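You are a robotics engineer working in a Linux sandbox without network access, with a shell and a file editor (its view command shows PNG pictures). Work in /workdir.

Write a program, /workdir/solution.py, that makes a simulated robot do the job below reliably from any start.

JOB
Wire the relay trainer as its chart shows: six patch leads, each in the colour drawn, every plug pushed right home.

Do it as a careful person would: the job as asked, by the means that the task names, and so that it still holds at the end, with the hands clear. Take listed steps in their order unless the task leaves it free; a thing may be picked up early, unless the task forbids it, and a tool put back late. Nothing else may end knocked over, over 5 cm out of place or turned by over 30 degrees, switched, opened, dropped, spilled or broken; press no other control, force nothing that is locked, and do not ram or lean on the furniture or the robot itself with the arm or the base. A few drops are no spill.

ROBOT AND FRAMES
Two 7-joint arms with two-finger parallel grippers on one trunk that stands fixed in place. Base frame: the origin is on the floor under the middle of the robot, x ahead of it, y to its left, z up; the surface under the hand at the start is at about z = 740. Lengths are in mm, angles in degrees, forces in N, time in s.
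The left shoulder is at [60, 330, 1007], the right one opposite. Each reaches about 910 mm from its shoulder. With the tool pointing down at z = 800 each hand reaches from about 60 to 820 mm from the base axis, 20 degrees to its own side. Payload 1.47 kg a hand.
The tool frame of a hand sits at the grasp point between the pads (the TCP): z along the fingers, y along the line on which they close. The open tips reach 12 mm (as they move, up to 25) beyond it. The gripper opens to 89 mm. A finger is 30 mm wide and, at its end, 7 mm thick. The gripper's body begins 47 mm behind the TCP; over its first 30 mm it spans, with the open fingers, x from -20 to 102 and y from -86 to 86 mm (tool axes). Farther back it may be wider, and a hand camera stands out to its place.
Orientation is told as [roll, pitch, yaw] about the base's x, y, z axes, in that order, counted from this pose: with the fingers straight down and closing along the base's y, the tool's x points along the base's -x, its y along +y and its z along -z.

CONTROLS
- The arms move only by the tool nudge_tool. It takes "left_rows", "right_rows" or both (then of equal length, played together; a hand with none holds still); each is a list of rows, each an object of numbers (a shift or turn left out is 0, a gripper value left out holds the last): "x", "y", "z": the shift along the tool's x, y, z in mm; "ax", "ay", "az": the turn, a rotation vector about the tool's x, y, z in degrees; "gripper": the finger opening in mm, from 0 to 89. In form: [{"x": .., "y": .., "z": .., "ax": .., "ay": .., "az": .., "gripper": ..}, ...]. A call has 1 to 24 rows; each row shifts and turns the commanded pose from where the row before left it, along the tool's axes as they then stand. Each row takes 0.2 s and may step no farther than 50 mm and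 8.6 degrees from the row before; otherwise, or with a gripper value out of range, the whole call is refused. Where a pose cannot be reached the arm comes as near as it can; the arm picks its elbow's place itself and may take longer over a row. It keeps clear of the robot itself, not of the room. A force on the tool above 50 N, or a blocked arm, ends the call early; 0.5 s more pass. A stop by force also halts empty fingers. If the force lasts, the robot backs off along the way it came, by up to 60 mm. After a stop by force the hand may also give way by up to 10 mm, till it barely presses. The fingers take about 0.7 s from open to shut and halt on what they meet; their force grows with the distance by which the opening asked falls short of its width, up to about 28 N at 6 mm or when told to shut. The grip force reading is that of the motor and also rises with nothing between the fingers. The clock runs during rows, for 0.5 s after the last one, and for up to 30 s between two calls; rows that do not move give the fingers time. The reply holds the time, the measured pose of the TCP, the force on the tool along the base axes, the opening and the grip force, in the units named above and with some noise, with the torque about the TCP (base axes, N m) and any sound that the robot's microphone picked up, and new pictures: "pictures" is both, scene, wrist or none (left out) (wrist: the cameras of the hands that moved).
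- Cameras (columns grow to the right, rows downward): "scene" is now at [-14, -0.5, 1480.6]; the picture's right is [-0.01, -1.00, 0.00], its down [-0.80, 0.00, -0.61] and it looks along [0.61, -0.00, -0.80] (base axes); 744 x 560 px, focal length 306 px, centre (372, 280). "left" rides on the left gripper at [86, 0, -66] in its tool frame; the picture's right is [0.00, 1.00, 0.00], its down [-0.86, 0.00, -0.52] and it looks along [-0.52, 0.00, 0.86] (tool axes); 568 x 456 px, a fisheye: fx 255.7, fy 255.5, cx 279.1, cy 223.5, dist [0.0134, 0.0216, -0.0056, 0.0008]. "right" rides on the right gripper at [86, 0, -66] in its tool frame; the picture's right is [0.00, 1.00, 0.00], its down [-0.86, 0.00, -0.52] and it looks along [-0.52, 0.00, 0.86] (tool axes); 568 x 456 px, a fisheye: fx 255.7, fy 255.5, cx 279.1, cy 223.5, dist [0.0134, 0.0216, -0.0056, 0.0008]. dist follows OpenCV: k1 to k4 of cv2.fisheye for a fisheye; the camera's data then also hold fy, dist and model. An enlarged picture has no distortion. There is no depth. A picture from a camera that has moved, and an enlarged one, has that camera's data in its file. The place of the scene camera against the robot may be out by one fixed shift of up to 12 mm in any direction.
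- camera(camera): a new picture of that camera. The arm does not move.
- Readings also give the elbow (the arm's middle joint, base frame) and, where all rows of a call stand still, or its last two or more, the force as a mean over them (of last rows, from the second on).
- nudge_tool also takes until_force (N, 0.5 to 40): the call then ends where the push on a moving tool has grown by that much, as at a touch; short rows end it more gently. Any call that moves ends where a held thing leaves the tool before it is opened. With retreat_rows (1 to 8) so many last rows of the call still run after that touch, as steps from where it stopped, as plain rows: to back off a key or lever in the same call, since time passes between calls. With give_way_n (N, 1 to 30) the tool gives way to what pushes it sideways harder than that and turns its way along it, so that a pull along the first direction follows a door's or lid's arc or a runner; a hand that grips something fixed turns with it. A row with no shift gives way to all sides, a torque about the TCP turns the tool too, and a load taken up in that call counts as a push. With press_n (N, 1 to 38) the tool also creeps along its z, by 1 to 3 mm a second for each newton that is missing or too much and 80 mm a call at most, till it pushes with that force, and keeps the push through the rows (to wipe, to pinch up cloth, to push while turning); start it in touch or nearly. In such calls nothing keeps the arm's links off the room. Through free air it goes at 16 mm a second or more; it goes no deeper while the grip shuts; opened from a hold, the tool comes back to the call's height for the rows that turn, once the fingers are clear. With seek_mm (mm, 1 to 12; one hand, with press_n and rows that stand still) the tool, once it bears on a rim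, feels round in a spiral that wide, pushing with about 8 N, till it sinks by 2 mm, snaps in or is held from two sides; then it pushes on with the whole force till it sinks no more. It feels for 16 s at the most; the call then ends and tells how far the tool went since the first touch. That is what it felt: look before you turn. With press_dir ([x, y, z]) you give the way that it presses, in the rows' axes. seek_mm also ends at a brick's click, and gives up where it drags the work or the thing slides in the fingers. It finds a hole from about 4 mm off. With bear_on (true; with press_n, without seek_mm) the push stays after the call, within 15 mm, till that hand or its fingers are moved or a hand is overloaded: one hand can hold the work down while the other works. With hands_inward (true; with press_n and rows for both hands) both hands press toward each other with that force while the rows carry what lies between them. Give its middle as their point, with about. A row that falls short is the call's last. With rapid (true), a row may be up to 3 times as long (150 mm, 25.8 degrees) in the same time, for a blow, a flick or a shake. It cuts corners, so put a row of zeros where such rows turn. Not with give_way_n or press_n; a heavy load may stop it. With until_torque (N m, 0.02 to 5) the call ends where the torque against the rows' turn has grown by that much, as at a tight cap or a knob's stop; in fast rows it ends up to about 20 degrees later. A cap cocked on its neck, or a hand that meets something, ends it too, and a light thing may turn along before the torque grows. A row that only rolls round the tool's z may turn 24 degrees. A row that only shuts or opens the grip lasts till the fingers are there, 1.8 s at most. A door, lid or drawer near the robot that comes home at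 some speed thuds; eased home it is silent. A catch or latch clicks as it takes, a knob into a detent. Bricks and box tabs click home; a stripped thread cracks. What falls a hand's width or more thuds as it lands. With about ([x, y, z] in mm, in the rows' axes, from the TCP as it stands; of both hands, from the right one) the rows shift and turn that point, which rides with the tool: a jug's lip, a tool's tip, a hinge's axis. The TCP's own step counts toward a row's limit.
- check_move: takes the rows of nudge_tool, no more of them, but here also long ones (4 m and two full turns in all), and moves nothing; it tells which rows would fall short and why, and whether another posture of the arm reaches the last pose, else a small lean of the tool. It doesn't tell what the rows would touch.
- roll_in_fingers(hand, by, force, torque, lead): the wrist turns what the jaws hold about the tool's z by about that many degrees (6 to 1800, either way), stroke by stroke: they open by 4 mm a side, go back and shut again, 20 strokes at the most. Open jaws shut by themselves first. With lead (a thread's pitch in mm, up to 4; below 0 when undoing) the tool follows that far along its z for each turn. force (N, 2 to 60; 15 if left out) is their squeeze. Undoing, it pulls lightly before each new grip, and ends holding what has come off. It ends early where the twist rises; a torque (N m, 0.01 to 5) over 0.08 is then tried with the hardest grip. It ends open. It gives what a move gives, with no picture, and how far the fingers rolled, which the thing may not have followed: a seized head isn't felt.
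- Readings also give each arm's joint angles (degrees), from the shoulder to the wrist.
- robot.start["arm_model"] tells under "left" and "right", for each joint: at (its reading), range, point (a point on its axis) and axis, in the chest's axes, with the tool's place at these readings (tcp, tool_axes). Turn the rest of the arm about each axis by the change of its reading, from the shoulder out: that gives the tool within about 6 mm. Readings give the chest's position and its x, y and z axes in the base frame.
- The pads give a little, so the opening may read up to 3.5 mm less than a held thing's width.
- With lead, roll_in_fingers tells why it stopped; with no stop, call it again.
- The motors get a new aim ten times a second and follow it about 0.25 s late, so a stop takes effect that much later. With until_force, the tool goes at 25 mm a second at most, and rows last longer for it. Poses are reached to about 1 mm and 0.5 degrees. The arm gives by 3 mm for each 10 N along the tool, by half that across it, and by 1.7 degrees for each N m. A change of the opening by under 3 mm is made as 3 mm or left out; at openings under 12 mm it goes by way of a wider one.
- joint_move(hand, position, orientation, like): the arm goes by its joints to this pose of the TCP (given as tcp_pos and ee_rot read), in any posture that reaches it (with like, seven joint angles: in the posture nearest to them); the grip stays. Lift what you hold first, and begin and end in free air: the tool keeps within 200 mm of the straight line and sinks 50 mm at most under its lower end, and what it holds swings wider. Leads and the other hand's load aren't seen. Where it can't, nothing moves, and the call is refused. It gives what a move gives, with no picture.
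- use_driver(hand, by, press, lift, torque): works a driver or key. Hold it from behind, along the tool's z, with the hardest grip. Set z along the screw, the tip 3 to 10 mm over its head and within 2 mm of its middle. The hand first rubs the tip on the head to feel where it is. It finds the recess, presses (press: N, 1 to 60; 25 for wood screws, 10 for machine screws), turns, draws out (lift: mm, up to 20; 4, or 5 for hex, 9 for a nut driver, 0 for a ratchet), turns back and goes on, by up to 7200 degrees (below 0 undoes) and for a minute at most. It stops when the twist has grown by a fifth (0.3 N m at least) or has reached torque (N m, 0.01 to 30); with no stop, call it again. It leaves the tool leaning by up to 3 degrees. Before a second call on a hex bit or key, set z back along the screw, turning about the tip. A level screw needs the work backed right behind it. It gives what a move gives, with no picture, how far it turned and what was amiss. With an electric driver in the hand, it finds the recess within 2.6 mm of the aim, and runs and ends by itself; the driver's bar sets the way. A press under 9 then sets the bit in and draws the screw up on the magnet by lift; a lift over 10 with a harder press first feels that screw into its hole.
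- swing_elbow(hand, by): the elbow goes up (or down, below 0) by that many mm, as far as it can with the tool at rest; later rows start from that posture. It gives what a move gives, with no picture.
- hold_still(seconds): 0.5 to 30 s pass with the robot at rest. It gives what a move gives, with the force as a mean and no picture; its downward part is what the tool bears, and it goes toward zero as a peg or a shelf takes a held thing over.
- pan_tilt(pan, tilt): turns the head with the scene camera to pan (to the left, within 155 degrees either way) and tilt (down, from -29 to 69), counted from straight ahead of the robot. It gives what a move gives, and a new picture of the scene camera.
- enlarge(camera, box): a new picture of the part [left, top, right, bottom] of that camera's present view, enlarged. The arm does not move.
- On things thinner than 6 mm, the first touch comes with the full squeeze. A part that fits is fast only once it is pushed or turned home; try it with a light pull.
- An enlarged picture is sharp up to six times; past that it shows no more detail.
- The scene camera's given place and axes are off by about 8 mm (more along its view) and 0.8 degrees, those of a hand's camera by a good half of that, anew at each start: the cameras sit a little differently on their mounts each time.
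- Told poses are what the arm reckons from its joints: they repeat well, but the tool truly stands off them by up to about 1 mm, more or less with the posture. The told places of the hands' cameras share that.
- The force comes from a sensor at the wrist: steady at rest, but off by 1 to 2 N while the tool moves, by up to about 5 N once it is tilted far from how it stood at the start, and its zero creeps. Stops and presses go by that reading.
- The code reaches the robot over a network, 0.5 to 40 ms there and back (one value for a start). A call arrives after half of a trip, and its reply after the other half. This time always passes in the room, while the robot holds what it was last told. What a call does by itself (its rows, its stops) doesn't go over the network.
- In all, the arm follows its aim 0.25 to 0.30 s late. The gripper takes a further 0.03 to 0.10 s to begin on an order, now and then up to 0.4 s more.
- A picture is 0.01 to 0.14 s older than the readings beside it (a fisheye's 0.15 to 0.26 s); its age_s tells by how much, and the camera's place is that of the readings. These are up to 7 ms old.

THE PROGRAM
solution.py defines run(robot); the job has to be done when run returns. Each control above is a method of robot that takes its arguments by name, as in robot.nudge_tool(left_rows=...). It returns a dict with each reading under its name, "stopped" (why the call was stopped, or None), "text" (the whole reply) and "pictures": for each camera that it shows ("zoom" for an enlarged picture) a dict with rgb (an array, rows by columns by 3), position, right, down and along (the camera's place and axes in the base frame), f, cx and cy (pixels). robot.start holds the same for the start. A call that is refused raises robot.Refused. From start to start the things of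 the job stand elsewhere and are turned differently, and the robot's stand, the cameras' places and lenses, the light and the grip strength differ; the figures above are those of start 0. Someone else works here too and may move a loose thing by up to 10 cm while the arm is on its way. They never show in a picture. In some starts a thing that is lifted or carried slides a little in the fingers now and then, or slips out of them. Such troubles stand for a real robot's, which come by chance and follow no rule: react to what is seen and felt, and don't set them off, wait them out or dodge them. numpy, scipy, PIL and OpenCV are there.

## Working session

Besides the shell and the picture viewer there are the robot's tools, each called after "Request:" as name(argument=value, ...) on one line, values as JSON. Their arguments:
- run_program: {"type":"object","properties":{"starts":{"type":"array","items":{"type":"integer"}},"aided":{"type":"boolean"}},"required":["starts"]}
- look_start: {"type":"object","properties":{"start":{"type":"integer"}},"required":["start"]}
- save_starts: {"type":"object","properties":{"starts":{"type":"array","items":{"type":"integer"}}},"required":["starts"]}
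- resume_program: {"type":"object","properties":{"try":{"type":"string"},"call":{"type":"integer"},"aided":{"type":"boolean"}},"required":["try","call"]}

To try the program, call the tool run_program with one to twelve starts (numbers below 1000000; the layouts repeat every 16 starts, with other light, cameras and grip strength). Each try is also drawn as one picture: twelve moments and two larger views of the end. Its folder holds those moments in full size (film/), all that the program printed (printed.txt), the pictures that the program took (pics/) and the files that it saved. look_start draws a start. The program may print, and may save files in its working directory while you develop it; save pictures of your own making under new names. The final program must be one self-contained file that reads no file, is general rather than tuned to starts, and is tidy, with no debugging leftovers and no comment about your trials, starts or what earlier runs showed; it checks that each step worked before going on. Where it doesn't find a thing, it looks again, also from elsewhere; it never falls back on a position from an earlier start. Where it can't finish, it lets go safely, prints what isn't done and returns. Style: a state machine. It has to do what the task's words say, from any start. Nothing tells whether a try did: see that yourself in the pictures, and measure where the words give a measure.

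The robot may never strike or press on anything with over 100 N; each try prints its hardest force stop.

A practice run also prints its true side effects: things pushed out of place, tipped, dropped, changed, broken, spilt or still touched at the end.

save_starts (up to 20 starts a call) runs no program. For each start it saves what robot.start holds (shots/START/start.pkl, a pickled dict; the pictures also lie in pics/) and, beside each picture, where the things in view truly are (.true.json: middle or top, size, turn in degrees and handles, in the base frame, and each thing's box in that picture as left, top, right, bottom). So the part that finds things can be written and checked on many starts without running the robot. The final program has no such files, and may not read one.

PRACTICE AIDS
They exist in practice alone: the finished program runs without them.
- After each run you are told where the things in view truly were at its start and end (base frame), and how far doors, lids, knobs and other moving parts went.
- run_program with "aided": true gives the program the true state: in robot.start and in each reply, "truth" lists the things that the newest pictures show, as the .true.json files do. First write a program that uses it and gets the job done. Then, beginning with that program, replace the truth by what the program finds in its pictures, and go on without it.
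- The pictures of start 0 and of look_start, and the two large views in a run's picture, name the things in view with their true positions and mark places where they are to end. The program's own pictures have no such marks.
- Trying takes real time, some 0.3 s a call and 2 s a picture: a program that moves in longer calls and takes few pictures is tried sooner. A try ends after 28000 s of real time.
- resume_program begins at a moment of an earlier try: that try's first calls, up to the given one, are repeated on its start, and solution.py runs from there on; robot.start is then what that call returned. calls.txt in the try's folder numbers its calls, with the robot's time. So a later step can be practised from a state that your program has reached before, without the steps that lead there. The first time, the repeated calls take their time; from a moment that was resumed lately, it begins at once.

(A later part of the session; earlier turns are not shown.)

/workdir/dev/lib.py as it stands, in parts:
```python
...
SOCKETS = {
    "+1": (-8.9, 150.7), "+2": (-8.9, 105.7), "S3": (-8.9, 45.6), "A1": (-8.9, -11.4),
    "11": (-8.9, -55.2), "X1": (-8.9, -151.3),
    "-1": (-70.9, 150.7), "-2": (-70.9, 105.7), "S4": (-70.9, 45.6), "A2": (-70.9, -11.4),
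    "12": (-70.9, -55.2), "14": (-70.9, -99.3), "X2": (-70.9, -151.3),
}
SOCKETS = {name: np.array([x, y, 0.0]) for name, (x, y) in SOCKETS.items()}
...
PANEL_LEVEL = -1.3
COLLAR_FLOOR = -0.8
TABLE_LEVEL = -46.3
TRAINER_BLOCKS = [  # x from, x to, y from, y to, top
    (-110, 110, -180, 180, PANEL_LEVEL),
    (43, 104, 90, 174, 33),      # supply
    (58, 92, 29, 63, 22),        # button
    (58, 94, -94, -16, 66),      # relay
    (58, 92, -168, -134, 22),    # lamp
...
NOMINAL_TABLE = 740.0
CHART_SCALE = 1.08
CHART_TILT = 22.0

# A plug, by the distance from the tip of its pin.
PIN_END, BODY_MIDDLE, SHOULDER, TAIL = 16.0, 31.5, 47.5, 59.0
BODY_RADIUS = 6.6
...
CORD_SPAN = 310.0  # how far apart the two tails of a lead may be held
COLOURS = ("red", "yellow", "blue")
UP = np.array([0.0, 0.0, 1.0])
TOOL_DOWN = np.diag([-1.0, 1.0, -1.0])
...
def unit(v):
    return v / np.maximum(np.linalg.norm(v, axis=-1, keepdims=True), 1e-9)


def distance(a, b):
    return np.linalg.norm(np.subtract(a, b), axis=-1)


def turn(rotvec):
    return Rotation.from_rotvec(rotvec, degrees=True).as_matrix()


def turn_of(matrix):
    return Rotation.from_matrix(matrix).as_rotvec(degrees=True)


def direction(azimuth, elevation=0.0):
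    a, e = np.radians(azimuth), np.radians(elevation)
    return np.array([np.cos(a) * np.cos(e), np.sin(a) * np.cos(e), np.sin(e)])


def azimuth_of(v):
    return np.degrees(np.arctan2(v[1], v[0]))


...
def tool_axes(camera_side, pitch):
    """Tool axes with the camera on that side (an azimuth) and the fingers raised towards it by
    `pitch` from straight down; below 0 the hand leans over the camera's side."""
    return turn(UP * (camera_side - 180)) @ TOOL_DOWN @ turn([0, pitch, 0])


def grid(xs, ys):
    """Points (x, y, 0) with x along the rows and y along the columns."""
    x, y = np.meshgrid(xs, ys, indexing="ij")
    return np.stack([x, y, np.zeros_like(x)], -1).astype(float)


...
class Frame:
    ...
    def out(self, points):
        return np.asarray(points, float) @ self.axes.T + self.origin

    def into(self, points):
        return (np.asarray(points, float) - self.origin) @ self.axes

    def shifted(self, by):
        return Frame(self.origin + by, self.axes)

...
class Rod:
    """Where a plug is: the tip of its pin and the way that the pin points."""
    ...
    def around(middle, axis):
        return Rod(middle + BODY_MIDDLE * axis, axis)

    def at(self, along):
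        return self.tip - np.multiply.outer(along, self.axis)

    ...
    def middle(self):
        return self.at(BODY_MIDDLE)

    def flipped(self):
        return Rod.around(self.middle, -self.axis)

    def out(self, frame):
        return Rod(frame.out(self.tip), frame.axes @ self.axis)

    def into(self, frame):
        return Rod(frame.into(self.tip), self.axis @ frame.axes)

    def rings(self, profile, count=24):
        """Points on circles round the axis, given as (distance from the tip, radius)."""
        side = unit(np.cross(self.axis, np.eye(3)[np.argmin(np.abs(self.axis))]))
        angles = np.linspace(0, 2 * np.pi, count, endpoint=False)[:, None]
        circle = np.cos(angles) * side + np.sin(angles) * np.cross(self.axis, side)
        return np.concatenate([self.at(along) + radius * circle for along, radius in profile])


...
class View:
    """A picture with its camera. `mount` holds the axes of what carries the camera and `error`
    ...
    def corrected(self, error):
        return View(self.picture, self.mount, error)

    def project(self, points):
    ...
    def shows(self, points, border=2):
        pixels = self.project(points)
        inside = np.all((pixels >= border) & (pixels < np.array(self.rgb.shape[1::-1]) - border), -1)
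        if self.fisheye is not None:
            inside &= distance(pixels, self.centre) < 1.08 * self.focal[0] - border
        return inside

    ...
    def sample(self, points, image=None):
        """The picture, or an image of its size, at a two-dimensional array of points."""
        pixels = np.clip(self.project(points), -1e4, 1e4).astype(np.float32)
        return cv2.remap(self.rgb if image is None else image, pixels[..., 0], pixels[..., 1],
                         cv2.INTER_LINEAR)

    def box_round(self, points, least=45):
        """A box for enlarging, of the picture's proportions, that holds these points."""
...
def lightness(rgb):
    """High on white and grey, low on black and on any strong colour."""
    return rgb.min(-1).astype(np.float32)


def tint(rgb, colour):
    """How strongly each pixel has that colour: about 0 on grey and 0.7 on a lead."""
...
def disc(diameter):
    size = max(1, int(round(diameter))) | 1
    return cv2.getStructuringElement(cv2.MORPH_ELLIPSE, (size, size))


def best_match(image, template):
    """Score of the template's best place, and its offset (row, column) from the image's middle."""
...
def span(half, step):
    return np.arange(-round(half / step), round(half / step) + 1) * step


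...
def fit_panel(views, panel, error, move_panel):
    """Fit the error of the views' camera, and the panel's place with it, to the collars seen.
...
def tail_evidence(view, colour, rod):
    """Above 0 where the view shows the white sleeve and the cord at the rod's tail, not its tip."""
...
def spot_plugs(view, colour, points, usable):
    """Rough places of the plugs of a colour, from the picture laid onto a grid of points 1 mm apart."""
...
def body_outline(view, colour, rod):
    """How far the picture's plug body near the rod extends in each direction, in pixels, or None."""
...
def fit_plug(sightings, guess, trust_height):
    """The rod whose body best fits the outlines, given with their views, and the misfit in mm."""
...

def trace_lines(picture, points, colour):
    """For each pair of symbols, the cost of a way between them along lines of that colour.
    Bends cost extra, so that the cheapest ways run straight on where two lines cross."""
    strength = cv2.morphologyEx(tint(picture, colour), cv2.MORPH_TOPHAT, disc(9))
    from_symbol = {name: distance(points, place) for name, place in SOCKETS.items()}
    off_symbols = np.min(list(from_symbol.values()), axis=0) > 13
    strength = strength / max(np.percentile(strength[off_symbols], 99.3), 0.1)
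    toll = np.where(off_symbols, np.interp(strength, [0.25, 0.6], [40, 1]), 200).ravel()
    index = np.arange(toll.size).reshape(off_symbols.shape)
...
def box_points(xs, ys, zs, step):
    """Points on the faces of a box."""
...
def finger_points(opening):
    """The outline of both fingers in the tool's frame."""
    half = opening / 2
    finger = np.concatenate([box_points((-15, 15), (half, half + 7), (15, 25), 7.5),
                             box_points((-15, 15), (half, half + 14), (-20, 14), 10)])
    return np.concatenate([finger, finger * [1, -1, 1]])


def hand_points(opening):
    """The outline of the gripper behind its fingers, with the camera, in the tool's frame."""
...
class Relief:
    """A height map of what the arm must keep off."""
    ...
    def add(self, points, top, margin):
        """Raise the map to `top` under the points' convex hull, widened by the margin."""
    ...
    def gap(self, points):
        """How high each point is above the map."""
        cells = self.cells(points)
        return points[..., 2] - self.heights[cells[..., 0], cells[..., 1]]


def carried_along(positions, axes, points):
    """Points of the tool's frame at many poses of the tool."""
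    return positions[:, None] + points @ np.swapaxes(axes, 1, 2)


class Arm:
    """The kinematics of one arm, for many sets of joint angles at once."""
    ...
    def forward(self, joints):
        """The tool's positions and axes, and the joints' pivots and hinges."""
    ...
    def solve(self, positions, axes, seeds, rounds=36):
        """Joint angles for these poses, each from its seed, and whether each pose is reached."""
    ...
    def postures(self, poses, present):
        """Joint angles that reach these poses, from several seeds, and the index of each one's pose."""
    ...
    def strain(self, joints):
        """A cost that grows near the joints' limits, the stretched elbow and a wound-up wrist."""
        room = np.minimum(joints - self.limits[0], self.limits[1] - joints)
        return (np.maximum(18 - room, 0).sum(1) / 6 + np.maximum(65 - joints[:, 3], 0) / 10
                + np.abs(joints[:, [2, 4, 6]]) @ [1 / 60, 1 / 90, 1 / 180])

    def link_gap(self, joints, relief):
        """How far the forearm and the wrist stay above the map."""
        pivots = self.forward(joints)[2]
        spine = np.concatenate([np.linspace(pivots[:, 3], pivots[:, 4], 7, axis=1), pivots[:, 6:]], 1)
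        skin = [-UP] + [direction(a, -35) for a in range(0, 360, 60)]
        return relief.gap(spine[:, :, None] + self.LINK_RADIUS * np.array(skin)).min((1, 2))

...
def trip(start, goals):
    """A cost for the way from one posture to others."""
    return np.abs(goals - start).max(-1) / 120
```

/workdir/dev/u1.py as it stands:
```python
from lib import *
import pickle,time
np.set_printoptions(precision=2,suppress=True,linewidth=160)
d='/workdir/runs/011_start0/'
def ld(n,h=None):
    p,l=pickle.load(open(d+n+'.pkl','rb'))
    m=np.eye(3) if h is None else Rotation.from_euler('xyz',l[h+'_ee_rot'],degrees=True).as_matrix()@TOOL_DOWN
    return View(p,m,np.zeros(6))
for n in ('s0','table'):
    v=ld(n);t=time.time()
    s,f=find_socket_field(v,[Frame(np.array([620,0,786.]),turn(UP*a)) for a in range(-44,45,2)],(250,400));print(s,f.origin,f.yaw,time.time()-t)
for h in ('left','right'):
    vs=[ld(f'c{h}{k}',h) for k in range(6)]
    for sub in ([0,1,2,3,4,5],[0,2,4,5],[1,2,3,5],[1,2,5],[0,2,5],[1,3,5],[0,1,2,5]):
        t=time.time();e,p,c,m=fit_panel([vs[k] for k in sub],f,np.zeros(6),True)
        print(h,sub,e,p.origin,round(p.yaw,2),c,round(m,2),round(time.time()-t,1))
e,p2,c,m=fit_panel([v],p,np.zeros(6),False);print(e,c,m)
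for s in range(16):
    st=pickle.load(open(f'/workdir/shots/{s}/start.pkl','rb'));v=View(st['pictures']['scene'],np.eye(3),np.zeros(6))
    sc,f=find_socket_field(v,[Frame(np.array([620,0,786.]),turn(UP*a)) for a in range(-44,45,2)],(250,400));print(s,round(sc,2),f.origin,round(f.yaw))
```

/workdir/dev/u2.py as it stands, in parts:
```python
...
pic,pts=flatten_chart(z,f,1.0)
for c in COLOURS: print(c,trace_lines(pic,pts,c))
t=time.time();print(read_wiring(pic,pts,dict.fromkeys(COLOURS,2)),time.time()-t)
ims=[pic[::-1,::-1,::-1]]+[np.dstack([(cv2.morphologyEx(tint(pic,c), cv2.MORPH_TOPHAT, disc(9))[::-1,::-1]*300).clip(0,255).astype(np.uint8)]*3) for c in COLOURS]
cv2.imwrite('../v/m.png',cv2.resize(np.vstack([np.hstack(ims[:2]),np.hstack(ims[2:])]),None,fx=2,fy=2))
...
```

View /workdir/v/m.png

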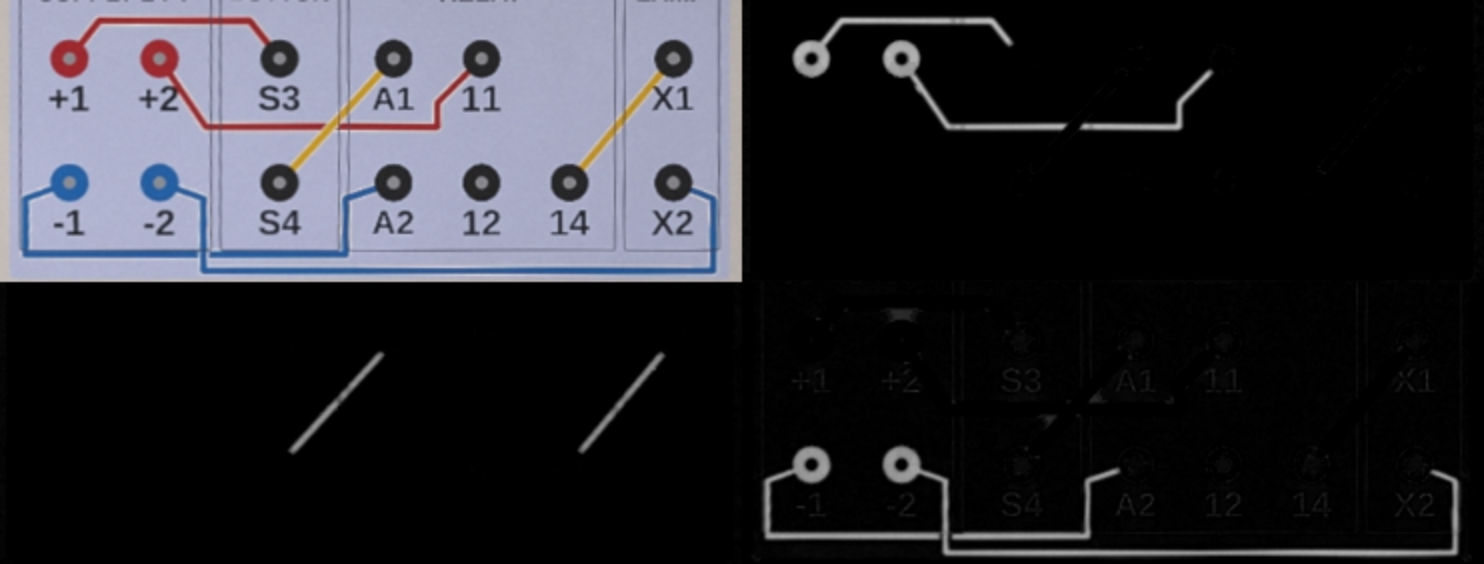

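```bash
cd /workdir/dev/src
python3 - <<'E'
s=open('3_chart.py').read()
i=s.index('def trace_lines')
s=s[:i]+'''def trace_lines(on_line, points):
    """The cheapest way along the lines between each two symbols that have one, as its cost beyond
    its length and its pixels. Bends cost extra, so a way runs straight on where two lines cross."""
    from_symbol = {name: distance(points, place) for name, place in SOCKETS.items()}
    toll = np.where(on_line, 1.0, 14.0)
    toll[np.min(list(from_symbol.values()), axis=0) < SYMBOL_RADIUS] = 200
    index, toll = np.arange(toll.size).reshape(toll.shape), toll.ravel()
    here = index[1:-1, 1:-1].ravel()
    steps = [(1, 0), (1, 1), (0, 1), (-1, 1), (-1, 0), (-1, -1), (0, -1), (1, -1)]
    edges = []
    for way, step in enumerate(steps):
        there = here + step[0] * index.shape[1] + step[1]
        for bend in (-1, 0, 1):
            edges.append((here * 8 + (way + bend) % 8, there * 8 + way,
                          toll[there] * np.hypot(*step) + 40 * abs(bend)))
    a, b, cost = (np.concatenate(column) for column in zip(*edges))
    graph = coo_matrix((cost, (a, b)), shape=(toll.size * 8,) * 2).tocsr()
    rims = {name: index[on_line & (gap < SYMBOL_RADIUS + 1.5)] for name, gap in from_symbol.items()}
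    rims = {name: (rim[:, None] * 8 + np.arange(8)).ravel() for name, rim in rims.items() if len(rim)}
    ways = {}
    for start, end in itertools.combinations(rims, 2):
        costs, before, _ = dijkstra(graph, indices=rims[start], min_only=True, return_predecessors=True)
        states = [rims[end][np.argmin(costs[rims[end]])]]
        while before[states[-1]] >= 0:
            states.append(before[states[-1]])
        pixels = np.array(states) // 8
        if np.sum(toll[pixels] > 1) <= 18:
            drawn = np.isin(index, pixels).astype(np.uint8)
            ways[start, end] = (costs[states[0]] - len(pixels), cv2.dilate(drawn, disc(9)) > 0)
    return ways


def read_wiring(picture, points):
    """The chart's connections as (colour, socket, socket), or None where they are not clear."""
    off_symbols = np.min([distance(points, place) for place in SOCKETS.values()], 0) > SYMBOL_RADIUS
    wiring = []
    for colour in COLOURS:
        strength = cv2.morphologyEx(tint(picture, colour), cv2.MORPH_TOPHAT, disc(9)) * off_symbols
        on_line = strength > 0.45 * max(np.percentile(strength, 99.6), 0.15)
        ways = trace_lines(on_line, points)
        readings = [(np.inf, np.inf, ())]
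        for count in (1, 2, 3):
            for pairs in itertools.combinations(ways, count):
                if len({name for pair in pairs for name in pair}) == 2 * count:
                    left_over = np.sum(on_line & ~np.any([ways[pair][1] for pair in pairs], axis=0))
                    readings.append((sum(ways[pair][0] for pair in pairs) + 5 * left_over, left_over, pairs))
        _, left_over, pairs = min(readings)
        if left_over > 0.12 * on_line.sum():
            return None
        wiring += [(colour, *pair) for pair in pairs]
    sockets = {name for link in wiring for name in link[1:]}
    return wiring if len(wiring) == LEAD_COUNT and len(sockets) == 2 * LEAD_COUNT else None

'''
open('3_chart.py','w').write(s)
s=open('0_head.py').read()
s=s.replace("CHART_TILT = 22.0\n","CHART_TILT = 22.0\nSYMBOL_RADIUS = 12.5\nLEAD_COUNT = 6\n")
open('0_head.py','w').write(s)
s=open('1_view.py').read()
s+='''
class PanelMap:
    """A flat picture of the bare panel, by which it is found again among plugs and cords."""
    STEP = 0.5
    MARKS = [place + [shift, 0, 0] for place in SOCKETS.values() for shift in (0, -21)] + [
        np.array([27.0, y, 0]) for y in (150, 110, 45, -55, -151)]

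    def __init__(self, views, panel):
        self.points = grid(span(110, self.STEP), span(180, self.STEP))
        on_panel = panel.out(self.points + PANEL_LEVEL * UP)
        layers = [np.where(view.shows(on_panel), lightness(view.sample(on_panel)), np.nan) for view in views]
        layers = np.array([layer / np.nanpercentile(layer, 70) for layer in layers])
        self.image = np.ma.median(np.ma.masked_invalid(layers), axis=0).filled(1).astype(np.float32)

    def locate(self, view, panel, reach):
        """The panel's frame as the view shows it, within `reach` of the given one, or None."""
        thin = 1 if reach < 20 else 2
        step = self.STEP * thin
        light = lightness(view.rgb)
        window = grid(span(12 + reach, step), span(18 + reach, step)) + PANEL_LEVEL * UP
        known, seen = [], []
        for mark in self.MARKS:
            patch = self.image[np.all(np.abs(self.points - mark) <= [12, 18, 1], axis=-1).any(1)][
                :, np.abs(self.points[0, :, 1] - mark[1]) <= 18][::thin, ::thin]
            score, offset = best_match(view.sample(panel.out(window + mark), light), patch)
            if score > 0.72:
                known.append(np.round(mark[:2] / self.STEP) * self.STEP)
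                seen.append(mark[:2] + offset * step)
        if len(known) < 3:
            return None
        move, agree = cv2.estimateAffinePartial2D(np.array(known), np.array(seen),
                                                  ransacReprojThreshold=2.0 * thin)
        if move is None or agree.sum() < 2 + thin or abs(np.hypot(*move[:, 0]) - 1) > 0.03:
            return None
        known, seen = (np.array(points)[agree.ravel() > 0].mean(0) for points in (known, seen))
        axes = turn(UP * azimuth_of(move[:, 0]))
        return Frame(panel.out(np.r_[seen, 0] - axes @ np.r_[known, 0]), panel.axes @ axes)

'''
s=s.replace('''            patch = self.image[np.all(np.abs(self.points - mark) <= [12, 18, 1], axis=-1).any(1)][
                :, np.abs(self.points[0, :, 1] - mark[1]) <= 18][::thin, ::thin]
''','''            row, column = (mark[:2] + [110, 180]) / self.STEP
            patch = cv2.getRectSubPix(self.image, (73, 49), (column, row))[::thin, ::thin]
''').replace("known.append(np.round(mark[:2] / self.STEP) * self.STEP)","known.append(mark[:2])").replace('''        self.points = grid(span(110, self.STEP), span(180, self.STEP))
        on_panel = panel.out(self.points + PANEL_LEVEL * UP)''','''        on_panel = panel.out(grid(span(110, self.STEP), span(180, self.STEP)) + PANEL_LEVEL * UP)''')
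open('1_view.py','w').write(s)
E
cat > 5_hand.py <<'E'

# ---------------------------------------------------------------- one hand of the robot

class Hand:
    """Moves, readings and pictures of one hand."""

    def __init__(self, robot, side):
        self.robot, self.side = robot, side
        self.arm = Arm(robot.start, side)
        self.sign = self.arm.sign
        self.reply = robot.start
        self.error = np.zeros(6)
        self.parked = False
        self.last_look = None

    def reading(self, name):
        return np.array(self.reply[f"{self.side}_{name}"], float)

    @property
    def pose(self):
        turned = Rotation.from_euler("xyz", self.reading("ee_rot"), degrees=True).as_matrix()
        return Frame(self.reading("tcp_pos"), turned @ TOOL_DOWN)

    @property
    def joints(self):
        return self.reading("joint angles")

    @property
    def opening(self):
        return float(self.reading("gripper_width"))

    def heard(self, sound):
        return any(line.startswith("heard") and sound in line for line in self.reply["text"].split("\n"))

    def nudge(self, rows, **options):
        """Run the rows; False where they were stopped."""
        self.parked = False
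        for first in range(0, len(rows), 24):
            self.reply = self.robot.nudge_tool(**{f"{self.side}_rows": rows[first:first + 24]}, **options)
            if self.reply["stopped"]:
                return False
        return True

    def glide(self, *targets, step=25.0, opening=None, **options):
        """Move the tool in straight lines through these poses; False where it was stopped."""
        rows, pose = [], self.pose
        for target in targets:
            shift, spin = target.origin - pose.origin, turn_of(pose.axes.T @ target.axes)
            count = int(np.ceil(max(np.linalg.norm(shift) / step, np.linalg.norm(spin) / 6, 1)))
            for done in range(count):
                values = np.r_[shift @ pose.axes @ turn(spin * done / count), spin] / count
                rows.append(dict(zip(("x", "y", "z", "ax", "ay", "az"), map(float, values))))
            pose = target
        if opening is not None:
            rows[0]["gripper"] = float(opening)
        return self.nudge(rows, **options)

    def shift(self, by, **options):
        return self.glide(self.pose.shifted(by), **options)

    def grip(self, opening, wait=0):
        self.nudge([{"gripper": float(opening)}] + [{}] * wait)

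    def press(self, force, rows, **options):
        """Push straight down with this force for so many rows, giving way sideways."""
        down = [float(v) for v in -UP @ self.pose.axes]
        return self.nudge([{}] * rows, press_n=force, press_dir=down, give_way_n=1, **options)

    def travel(self, route):
        """Go through these postures by the joints; False where that was refused or stopped."""
        self.parked = False
        for joints in route:
            pose = self.arm.pose(joints)
            angles = Rotation.from_matrix(pose.axes @ TOOL_DOWN).as_euler("xyz", degrees=True)
            try:
                self.reply = self.robot.joint_move(hand=self.side, position=pose.origin.tolist(),
                                                   orientation=angles.tolist(), like=joints.tolist())
            except self.robot.Refused:
                return False
            if self.reply["stopped"]:
                return False
        return True

    def look(self):
        self.reply = self.robot.camera(camera=self.side)
        view = View(self.reply["pictures"][self.side], self.pose.axes, self.error)
        self.last_look = (view, self.pose)
        return view

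    def zoom(self, points):
        """An enlarged picture that holds these points."""
        view, pose = self.last_look
        box = view.box_round(pose.out(self.pose.into(points)))
        self.reply = self.robot.enlarge(camera=self.side, box=box)
        return View(self.reply["pictures"]["zoom"], self.pose.axes, self.error)

E
cat > 6_plan.py <<'E'

# ---------------------------------------------------------------- the bench, and plans on it

@dataclass(eq=False)
class Plug:
    colour: str
    rod: Rod
    mate: "Plug" = None
    socket: str = None
    home: bool = False


@dataclass(frozen=True)
class Style:
    """A way to pinch a lying plug with a corner of the pads. The hand leans over its camera's side,
    which is the cord's unless flipped, rolls round the plug and is skewed against it."""
    lean: float
    roll: float = 0
    skew: float = 0
    flip: bool = False

    @property
    def fit_to_plug_in(self):
        return not self.flip and 18 <= self.lean <= 28 and abs(self.roll) <= 6 and abs(self.skew) <= 30

    @property
    def opening(self):
        return 22 + 0.45 * abs(self.skew)

    @property
    def cost(self):
        if self.fit_to_plug_in:
            return abs(self.lean - 20) / 6 + abs(self.roll) / 3 + abs(self.skew) / 12
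        return 14 + abs(self.lean) / 20 + abs(self.roll) / 4 + abs(self.skew) / 15


STYLES = [Style(*values) for values in itertools.chain(
    itertools.product((20, 26), (0, -6, 6), (0, -15, 15, -30, 30)),
    itertools.product((0, -12, 12, -24, 32, -36), (0, -8, 8, -15, 15), (0, -20, 20, -40, 40), (False, True)))]


@dataclass
class Pinch:
    """A style applied to a plug: the tool's pose, the way in, and how the plug will be held."""
    style: Style
    pose: Frame
    inwards: np.ndarray
    depth: float
    held: Rod

    @property
    def ready(self):
        return self.pose.shifted(-19 * self.inwards)

    @property
    def hover(self):
        return self.ready.shifted(65 * UP)


def make_pinch(rod, style, relief):
    ahead = -rod.axis if style.flip else rod.axis
    above = unit(UP - ahead * ahead[2])
    upright = (turn(above * style.skew) @ turn(ahead * style.roll)
               @ np.c_[-ahead, np.cross(above, ahead), -above])
    axes, inwards = upright @ turn([0, -style.lean, 0]), upright[:, 2]
    side, slope = (1 if style.lean >= 0 else -1), np.tan(np.radians(max(abs(style.lean), 1)))
    overlap = min(15, BODY_RADIUS * (1 / slope - slope) / 2)
    pivot = rod.middle - side * (14.5 - overlap) * ahead
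    corner = pivot + side * overlap * upright[:, 0] + BODY_RADIUS * inwards
    pose = Frame(corner - axes @ [15 * side, 0, 25], axes)
    blocked = max(0, -relief.gap(pose.out(finger_points(style.opening))).min()) / max(-inwards[2], 0.3)
    pose = pose.shifted(-blocked * inwards)
    turned = turn(above * style.skew)
    aligned = Rod(pivot + turned @ (rod.tip - pivot), turned @ rod.axis)
    return Pinch(style, pose, inwards, BODY_RADIUS - blocked, aligned.into(pose))


def plumb_pose(held, heading, tip):
    """The tool's pose, pointing to that azimuth, at which the held plug hangs plumb with its tip there."""
    axes = tool_axes(heading, 70)
    axes = Rotation.align_vectors([-UP], [axes @ held.axis])[0].as_matrix() @ axes
    return Frame(tip - axes @ held.tip, axes)


class Bench:
    """What is known of the things on the table."""

    def __init__(self):
        self.panel = None
        self.chart = None
        self.plugs = []

    @property
    def table(self):
        return NOMINAL_TABLE if self.panel is None else self.panel.origin[2] + TABLE_LEVEL

    def floor_of(self, socket):
        return self.panel.out(SOCKETS[socket] + COLLAR_FLOOR * UP)

    def seated(self, socket):
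        return Rod(self.floor_of(socket) - PIN_END * UP, -UP)

    def filled(self):
        return [plug.socket for plug in self.plugs if plug.socket]

    def loose(self, colour=None):
        return [plug for plug in self.plugs if not plug.socket and colour in (None, plug.colour)]

    def block(self, block):
        return self.panel.out(box_points(block[0:2], block[2:4], (PANEL_LEVEL, block[4]), 20))

    def chart_slices(self):
        """The chart's stand as upright blocks, each with its top."""
        for low, high in itertools.pairwise(range(-200, 121, 20)):
            face = self.chart.out([[low, -200, 0], [low, 200, 0]])
            yield (np.concatenate([face, face + 200 * direction(self.chart.yaw)]),
                   self.chart.out([high, 0, 0])[2])

    def relief(self, margin, arcs=False, without=()):
        """Heights of things widened by the margin, and with `arcs` of the cords over the sockets."""
        relief = Relief(self.table)
        if self.panel is not None:
            for block in TRAINER_BLOCKS:
                relief.add(self.block(block), self.panel.origin[2] + block[4], margin)
        if self.chart is not None:
            for points, top in self.chart_slices():
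                relief.add(points, top, margin + 12)
        for plug in self.plugs:
            if plug in without:
                continue
            if plug.socket:
                tail = self.seated(plug.socket).at(TAIL)
                relief.add(tail, tail[2] + (35 if arcs else 12), margin + (16 if arcs else BODY_RADIUS))
            else:
                ends = plug.rod.at(np.array([5, TAIL - 5]))
                relief.add(ends, ends[:, 2].max() + BODY_RADIUS, margin + BODY_RADIUS - 2)
        return relief

    def not_leads(self, view):
        """A mask of the picture's coloured things that are no loose leads."""
        things = [self.block(block) for block in TRAINER_BLOCKS[3:]]
        things += [Rod(self.floor_of(name), UP).rings([(0, 11.5)]) for name in ("+1", "+2", "-1", "-2")]
        things += [self.seated(name).rings([(PIN_END, 10), (SHOULDER + 6, 10)]) for name in self.filled()]
        things += [self.chart.out(grid(np.arange(x, x + 41, 20), np.arange(y, y + 51, 25)).reshape(-1, 3))
                   for x in range(-195, 60, 40) for y in range(-200, 200, 50)]
        mask = np.zeros(view.rgb.shape[:2], np.uint8)
        for points in things:
            if view.frame.into(points)[:, 2].min() > 5:
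                pixels = np.clip(view.project(points), -5000, 5000).astype(np.int32)
                cv2.fillConvexPoly(mask, cv2.convexHull(pixels), 1)
        return mask

    def table_grid(self, view, middle, reach):
        """Points 1 mm apart at the height of a lying plug, and where the view shows them freely."""
        points = grid(span(reach[0], 1.0), span(reach[1], 1.0)) + [*middle[:2], self.table + BODY_RADIUS]
        return points, view.shows(points) & (view.sample(points, self.not_leads(view)) == 0)

    def sight_plugs(self, view, colour, middle, reach):
        """The loose plugs of a colour that the view shows round a place, taken to lie flat."""
        rods = []
        for rod in spot_plugs(view, colour, *self.table_grid(view, middle, reach)):
            eye, level = view.frame.origin, self.panel.origin[2] + PANEL_LEVEL + BODY_RADIUS
            on_panel = eye + (rod.middle - eye) * (level - eye[2]) / (rod.middle[2] - eye[2])
            if np.all(np.abs(self.panel.into(on_panel)[:2]) < [110, 180]):
                rod = Rod.around(on_panel, rod.axis)
            outline = body_outline(view, colour, rod)
            if outline is not None:
                rod, misfit = fit_plug([(view, outline)], rod, trust_height=True)
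                evidence = tail_evidence(view, colour, rod)
                if misfit < 1.2 or abs(evidence) > 0.15:
                    rods.append(rod if evidence > 0 else rod.flipped())
        return rods

    def clearance(self, hand, relief, margin, held=None, anchor=None):
        """A test of postures: the arm and what it holds keep off the relief, and the cord slack."""
        points = np.concatenate([finger_points(40), hand_points(40)]
                                + ([held.at(np.arange(0.0, 60, 10))] if held else []))

        def allowed(joints):
            positions, axes, _, _ = hand.arm.forward(joints)
            good = relief.gap(carried_along(positions, axes, points)).min(1) > margin
            if anchor is not None:
                good &= distance(positions + axes @ held.at(TAIL), anchor) < CORD_SPAN
            return good & (hand.arm.link_gap(joints, relief) > margin)
        return allowed

    def pinches(self, hand, plug, rod, styles):
        """The ways in which this hand can pinch a plug lying there, as (cost, pinch, joints at hover)."""
        tight, wide = (self.relief(margin, without=[plug]) for margin in (1.5, 8))
        options = []
        for style in styles:
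            pinch = make_pinch(rod, style, tight)
            body = pinch.pose.out(hand_points(style.opening))
            if pinch.depth > (4.2 if style.fit_to_plug_in else 1.8) and tight.gap(body).min() > 4:
                snug = min(wide.gap(body).min() - 8, wide.gap(pinch.pose.out(finger_points(style.opening))).min() + 4)
                options.append((style.cost + 2.5 * (snug < 0), pinch))
        if not options:
            return []
        joints, index = hand.arm.postures([pinch.pose for _, pinch in options], hand.joints)
        if not len(index):
            return []
        hovers = [options[i][1].hover for i in index]
        raised, reached = hand.arm.solve(np.array([pose.origin for pose in hovers]),
                                         np.array([pose.axes for pose in hovers]), joints, rounds=10)
        good = reached & (hand.arm.link_gap(joints, wide) > 10) & (np.abs(raised - joints).max(1) < 45)
        costs = hand.arm.strain(joints) + trip(hand.joints, raised)
        return sorted(((options[i][0] + cost, options[i][1], hover)
                       for i, cost, hover in zip(index[good], costs[good], raised[good])),
                      key=lambda option: option[0])

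    def approaches(self, hand, plug, held, socket):
        """The ways in which this hand can put the held plug into the socket, as (cost, heading, joints)."""
        tight, wide = (self.relief(margin, arcs=margin > 5, without=[plug]) for margin in (2, 6))
        points = np.concatenate([hand_points(24), finger_points(24) + [3, 0, 0]])
        options = []
        for heading in self.panel.yaw + np.arange(-60, 61, 10):
            pose = plumb_pose(held, heading, self.seated(socket).tip + 2 * UP)
            if tight.gap(pose.out(points)).min() > 0:
                crowded = np.mean(wide.gap(pose.out(points)) < 0)
                options.append((abs(heading - self.panel.yaw) / 30 + min(100 * crowded, 3), heading, pose))
        if not options:
            return []
        joints, index = hand.arm.postures([pose for *_, pose in options], hand.joints)
        if not len(index):
            return []
        good = hand.arm.link_gap(joints, wide) > 5
        costs = hand.arm.strain(joints) + trip(hand.joints, joints)
        return sorted(((options[i][0] + cost, options[i][1], posture)
                       for i, cost, posture in zip(index[good], costs[good], joints[good])),
                      key=lambda option: option[0])

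E
cd ..; cat src/[0-9]_*.py > lib.py
python3 - <<'E'
s=open('u2.py').read()
s=s.replace("for c in COLOURS: print(c,trace_lines(pic,pts,c))\n","").replace("read_wiring(pic,pts,dict.fromkeys(COLOURS,2))","read_wiring(pic,pts)")
s=s[:s.index("ims=[pic")]+'''
chart=f
f=Frame(np.array([636,26,786.]),turn(UP*1.5))
vs=[]
for h in ('left','right'):
    w=[ld(f'c{h}{k}',h) for k in range(6)]
    e,p,c,m=fit_panel([w[k] for k in (1,2,3,5)],f,np.zeros(6),True)
    vs+=[v.corrected(e) for v in w]
t=time.time();M=PanelMap([vs[k] for k in (1,2,3,5,7,8,9,11)],p);print(time.time()-t)
cv2.imwrite('../v/m.png',(M.image[::-1,::-1]*200).clip(0,255).astype(np.uint8))
for v in vs:
    t=time.time()
    a=M.locate(v,Frame(p.origin+[3,-2,0],turn(UP*.5)@p.axes),8); b=M.locate(v,Frame(p.origin+[60,-70,0],turn(UP*-6)@p.axes),120)
    print([None if q is None else (q.origin,round(q.yaw,2)) for q in (a,b)],round(time.time()-t,2))
pickle.dump((p,chart),open('p0.pkl','wb'))
'''
open('u2.py','w').write(s)
E
python3 u2.py; grep -o '"name": "[^"]*"' -h /workdir/shots/*/pics/*.true.json | sort | uniq -c
```

```text
0.9031152129173279 [ 917.72   69.26 1023.87] 0.0 0.8964986801147461
0.7790822982788086 [ 925.49   68.92 1018.35] 0.0 0.0561981201171875
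[('red', '+1', 'S3'), ('red', '+2', '11'), ('yellow', 'A1', 'S4'), ('yellow', 'X1', '14'), ('blue', '-1', 'A2'), ('blue', '-2', 'X2')] 2.0590288639068604
0.550722599029541
[(array([635.48,  26.03, 785.72]), np.float64(1.7)), (array([635.49,  26.12, 785.72]), np.float64(1.69))] 0.22
[(array([635.8 ,  25.74, 785.72]), np.float64(1.42)), (array([635.78,  25.78, 785.72]), np.float64(1.39))] 0.2
[(array([635.89,  26.  , 785.72]), np.float64(1.43)), (array([635.95,  26.17, 785.72]), np.float64(1.44))] 0.22
[(array([636.  ,  25.11, 785.72]), np.float64(1.36)), (array([636.02,  25.28, 785.72]), np.float64(1.38))] 0.23
[(array([635.69,  24.87, 785.72]), np.float64(1.58)), (array([635.71,  24.91, 785.72]), np.float64(1.58))] 0.24
[(array([636.38,  25.51, 785.72]), np.float64(1.56)), (array([636.48,  25.45, 785.72]), np.float64(1.57))] 0.26
[(array([637.03,  26.98, 785.72]), np.float64(1.15)), (array([637.03,  27.02, 785.72]), np.float64(1.14))] 0.25
[(array([635.83,  26.77, 785.72]), np.float64(1.34)), (array([635.89,  26.92, 785.72]), np.float64(1.36))] 0.24
[(array([634.84,  26.23, 785.72]), np.float64(1.31)), (array([634.87,  26.37, 785.72]), np.float64(1.32))] 0.23
[(array([635.55,  25.87, 785.72]), np.float64(1.09)), (array([635.51,  25.89, 785.72]), np.float64(1.04))] 0.24
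[(array([634.98,  26.04, 785.72]), np.float64(1.27)), (array([634.97,  26.18, 785.72]), np.float64(1.25))] 0.24
[(array([635.91,  26.22, 785.72]), np.float64(1.17)), (array([635.86,  26.16, 785.72]), np.float64(1.13))] 0.26
     96 "name": "blue patch lead"
     96 "name": "blue plug"
     96 "name": "red patch lead"
    192 "name": "red plug"
     96 "name": "yellow patch lead"
    192 "name": "yellow plug"
```

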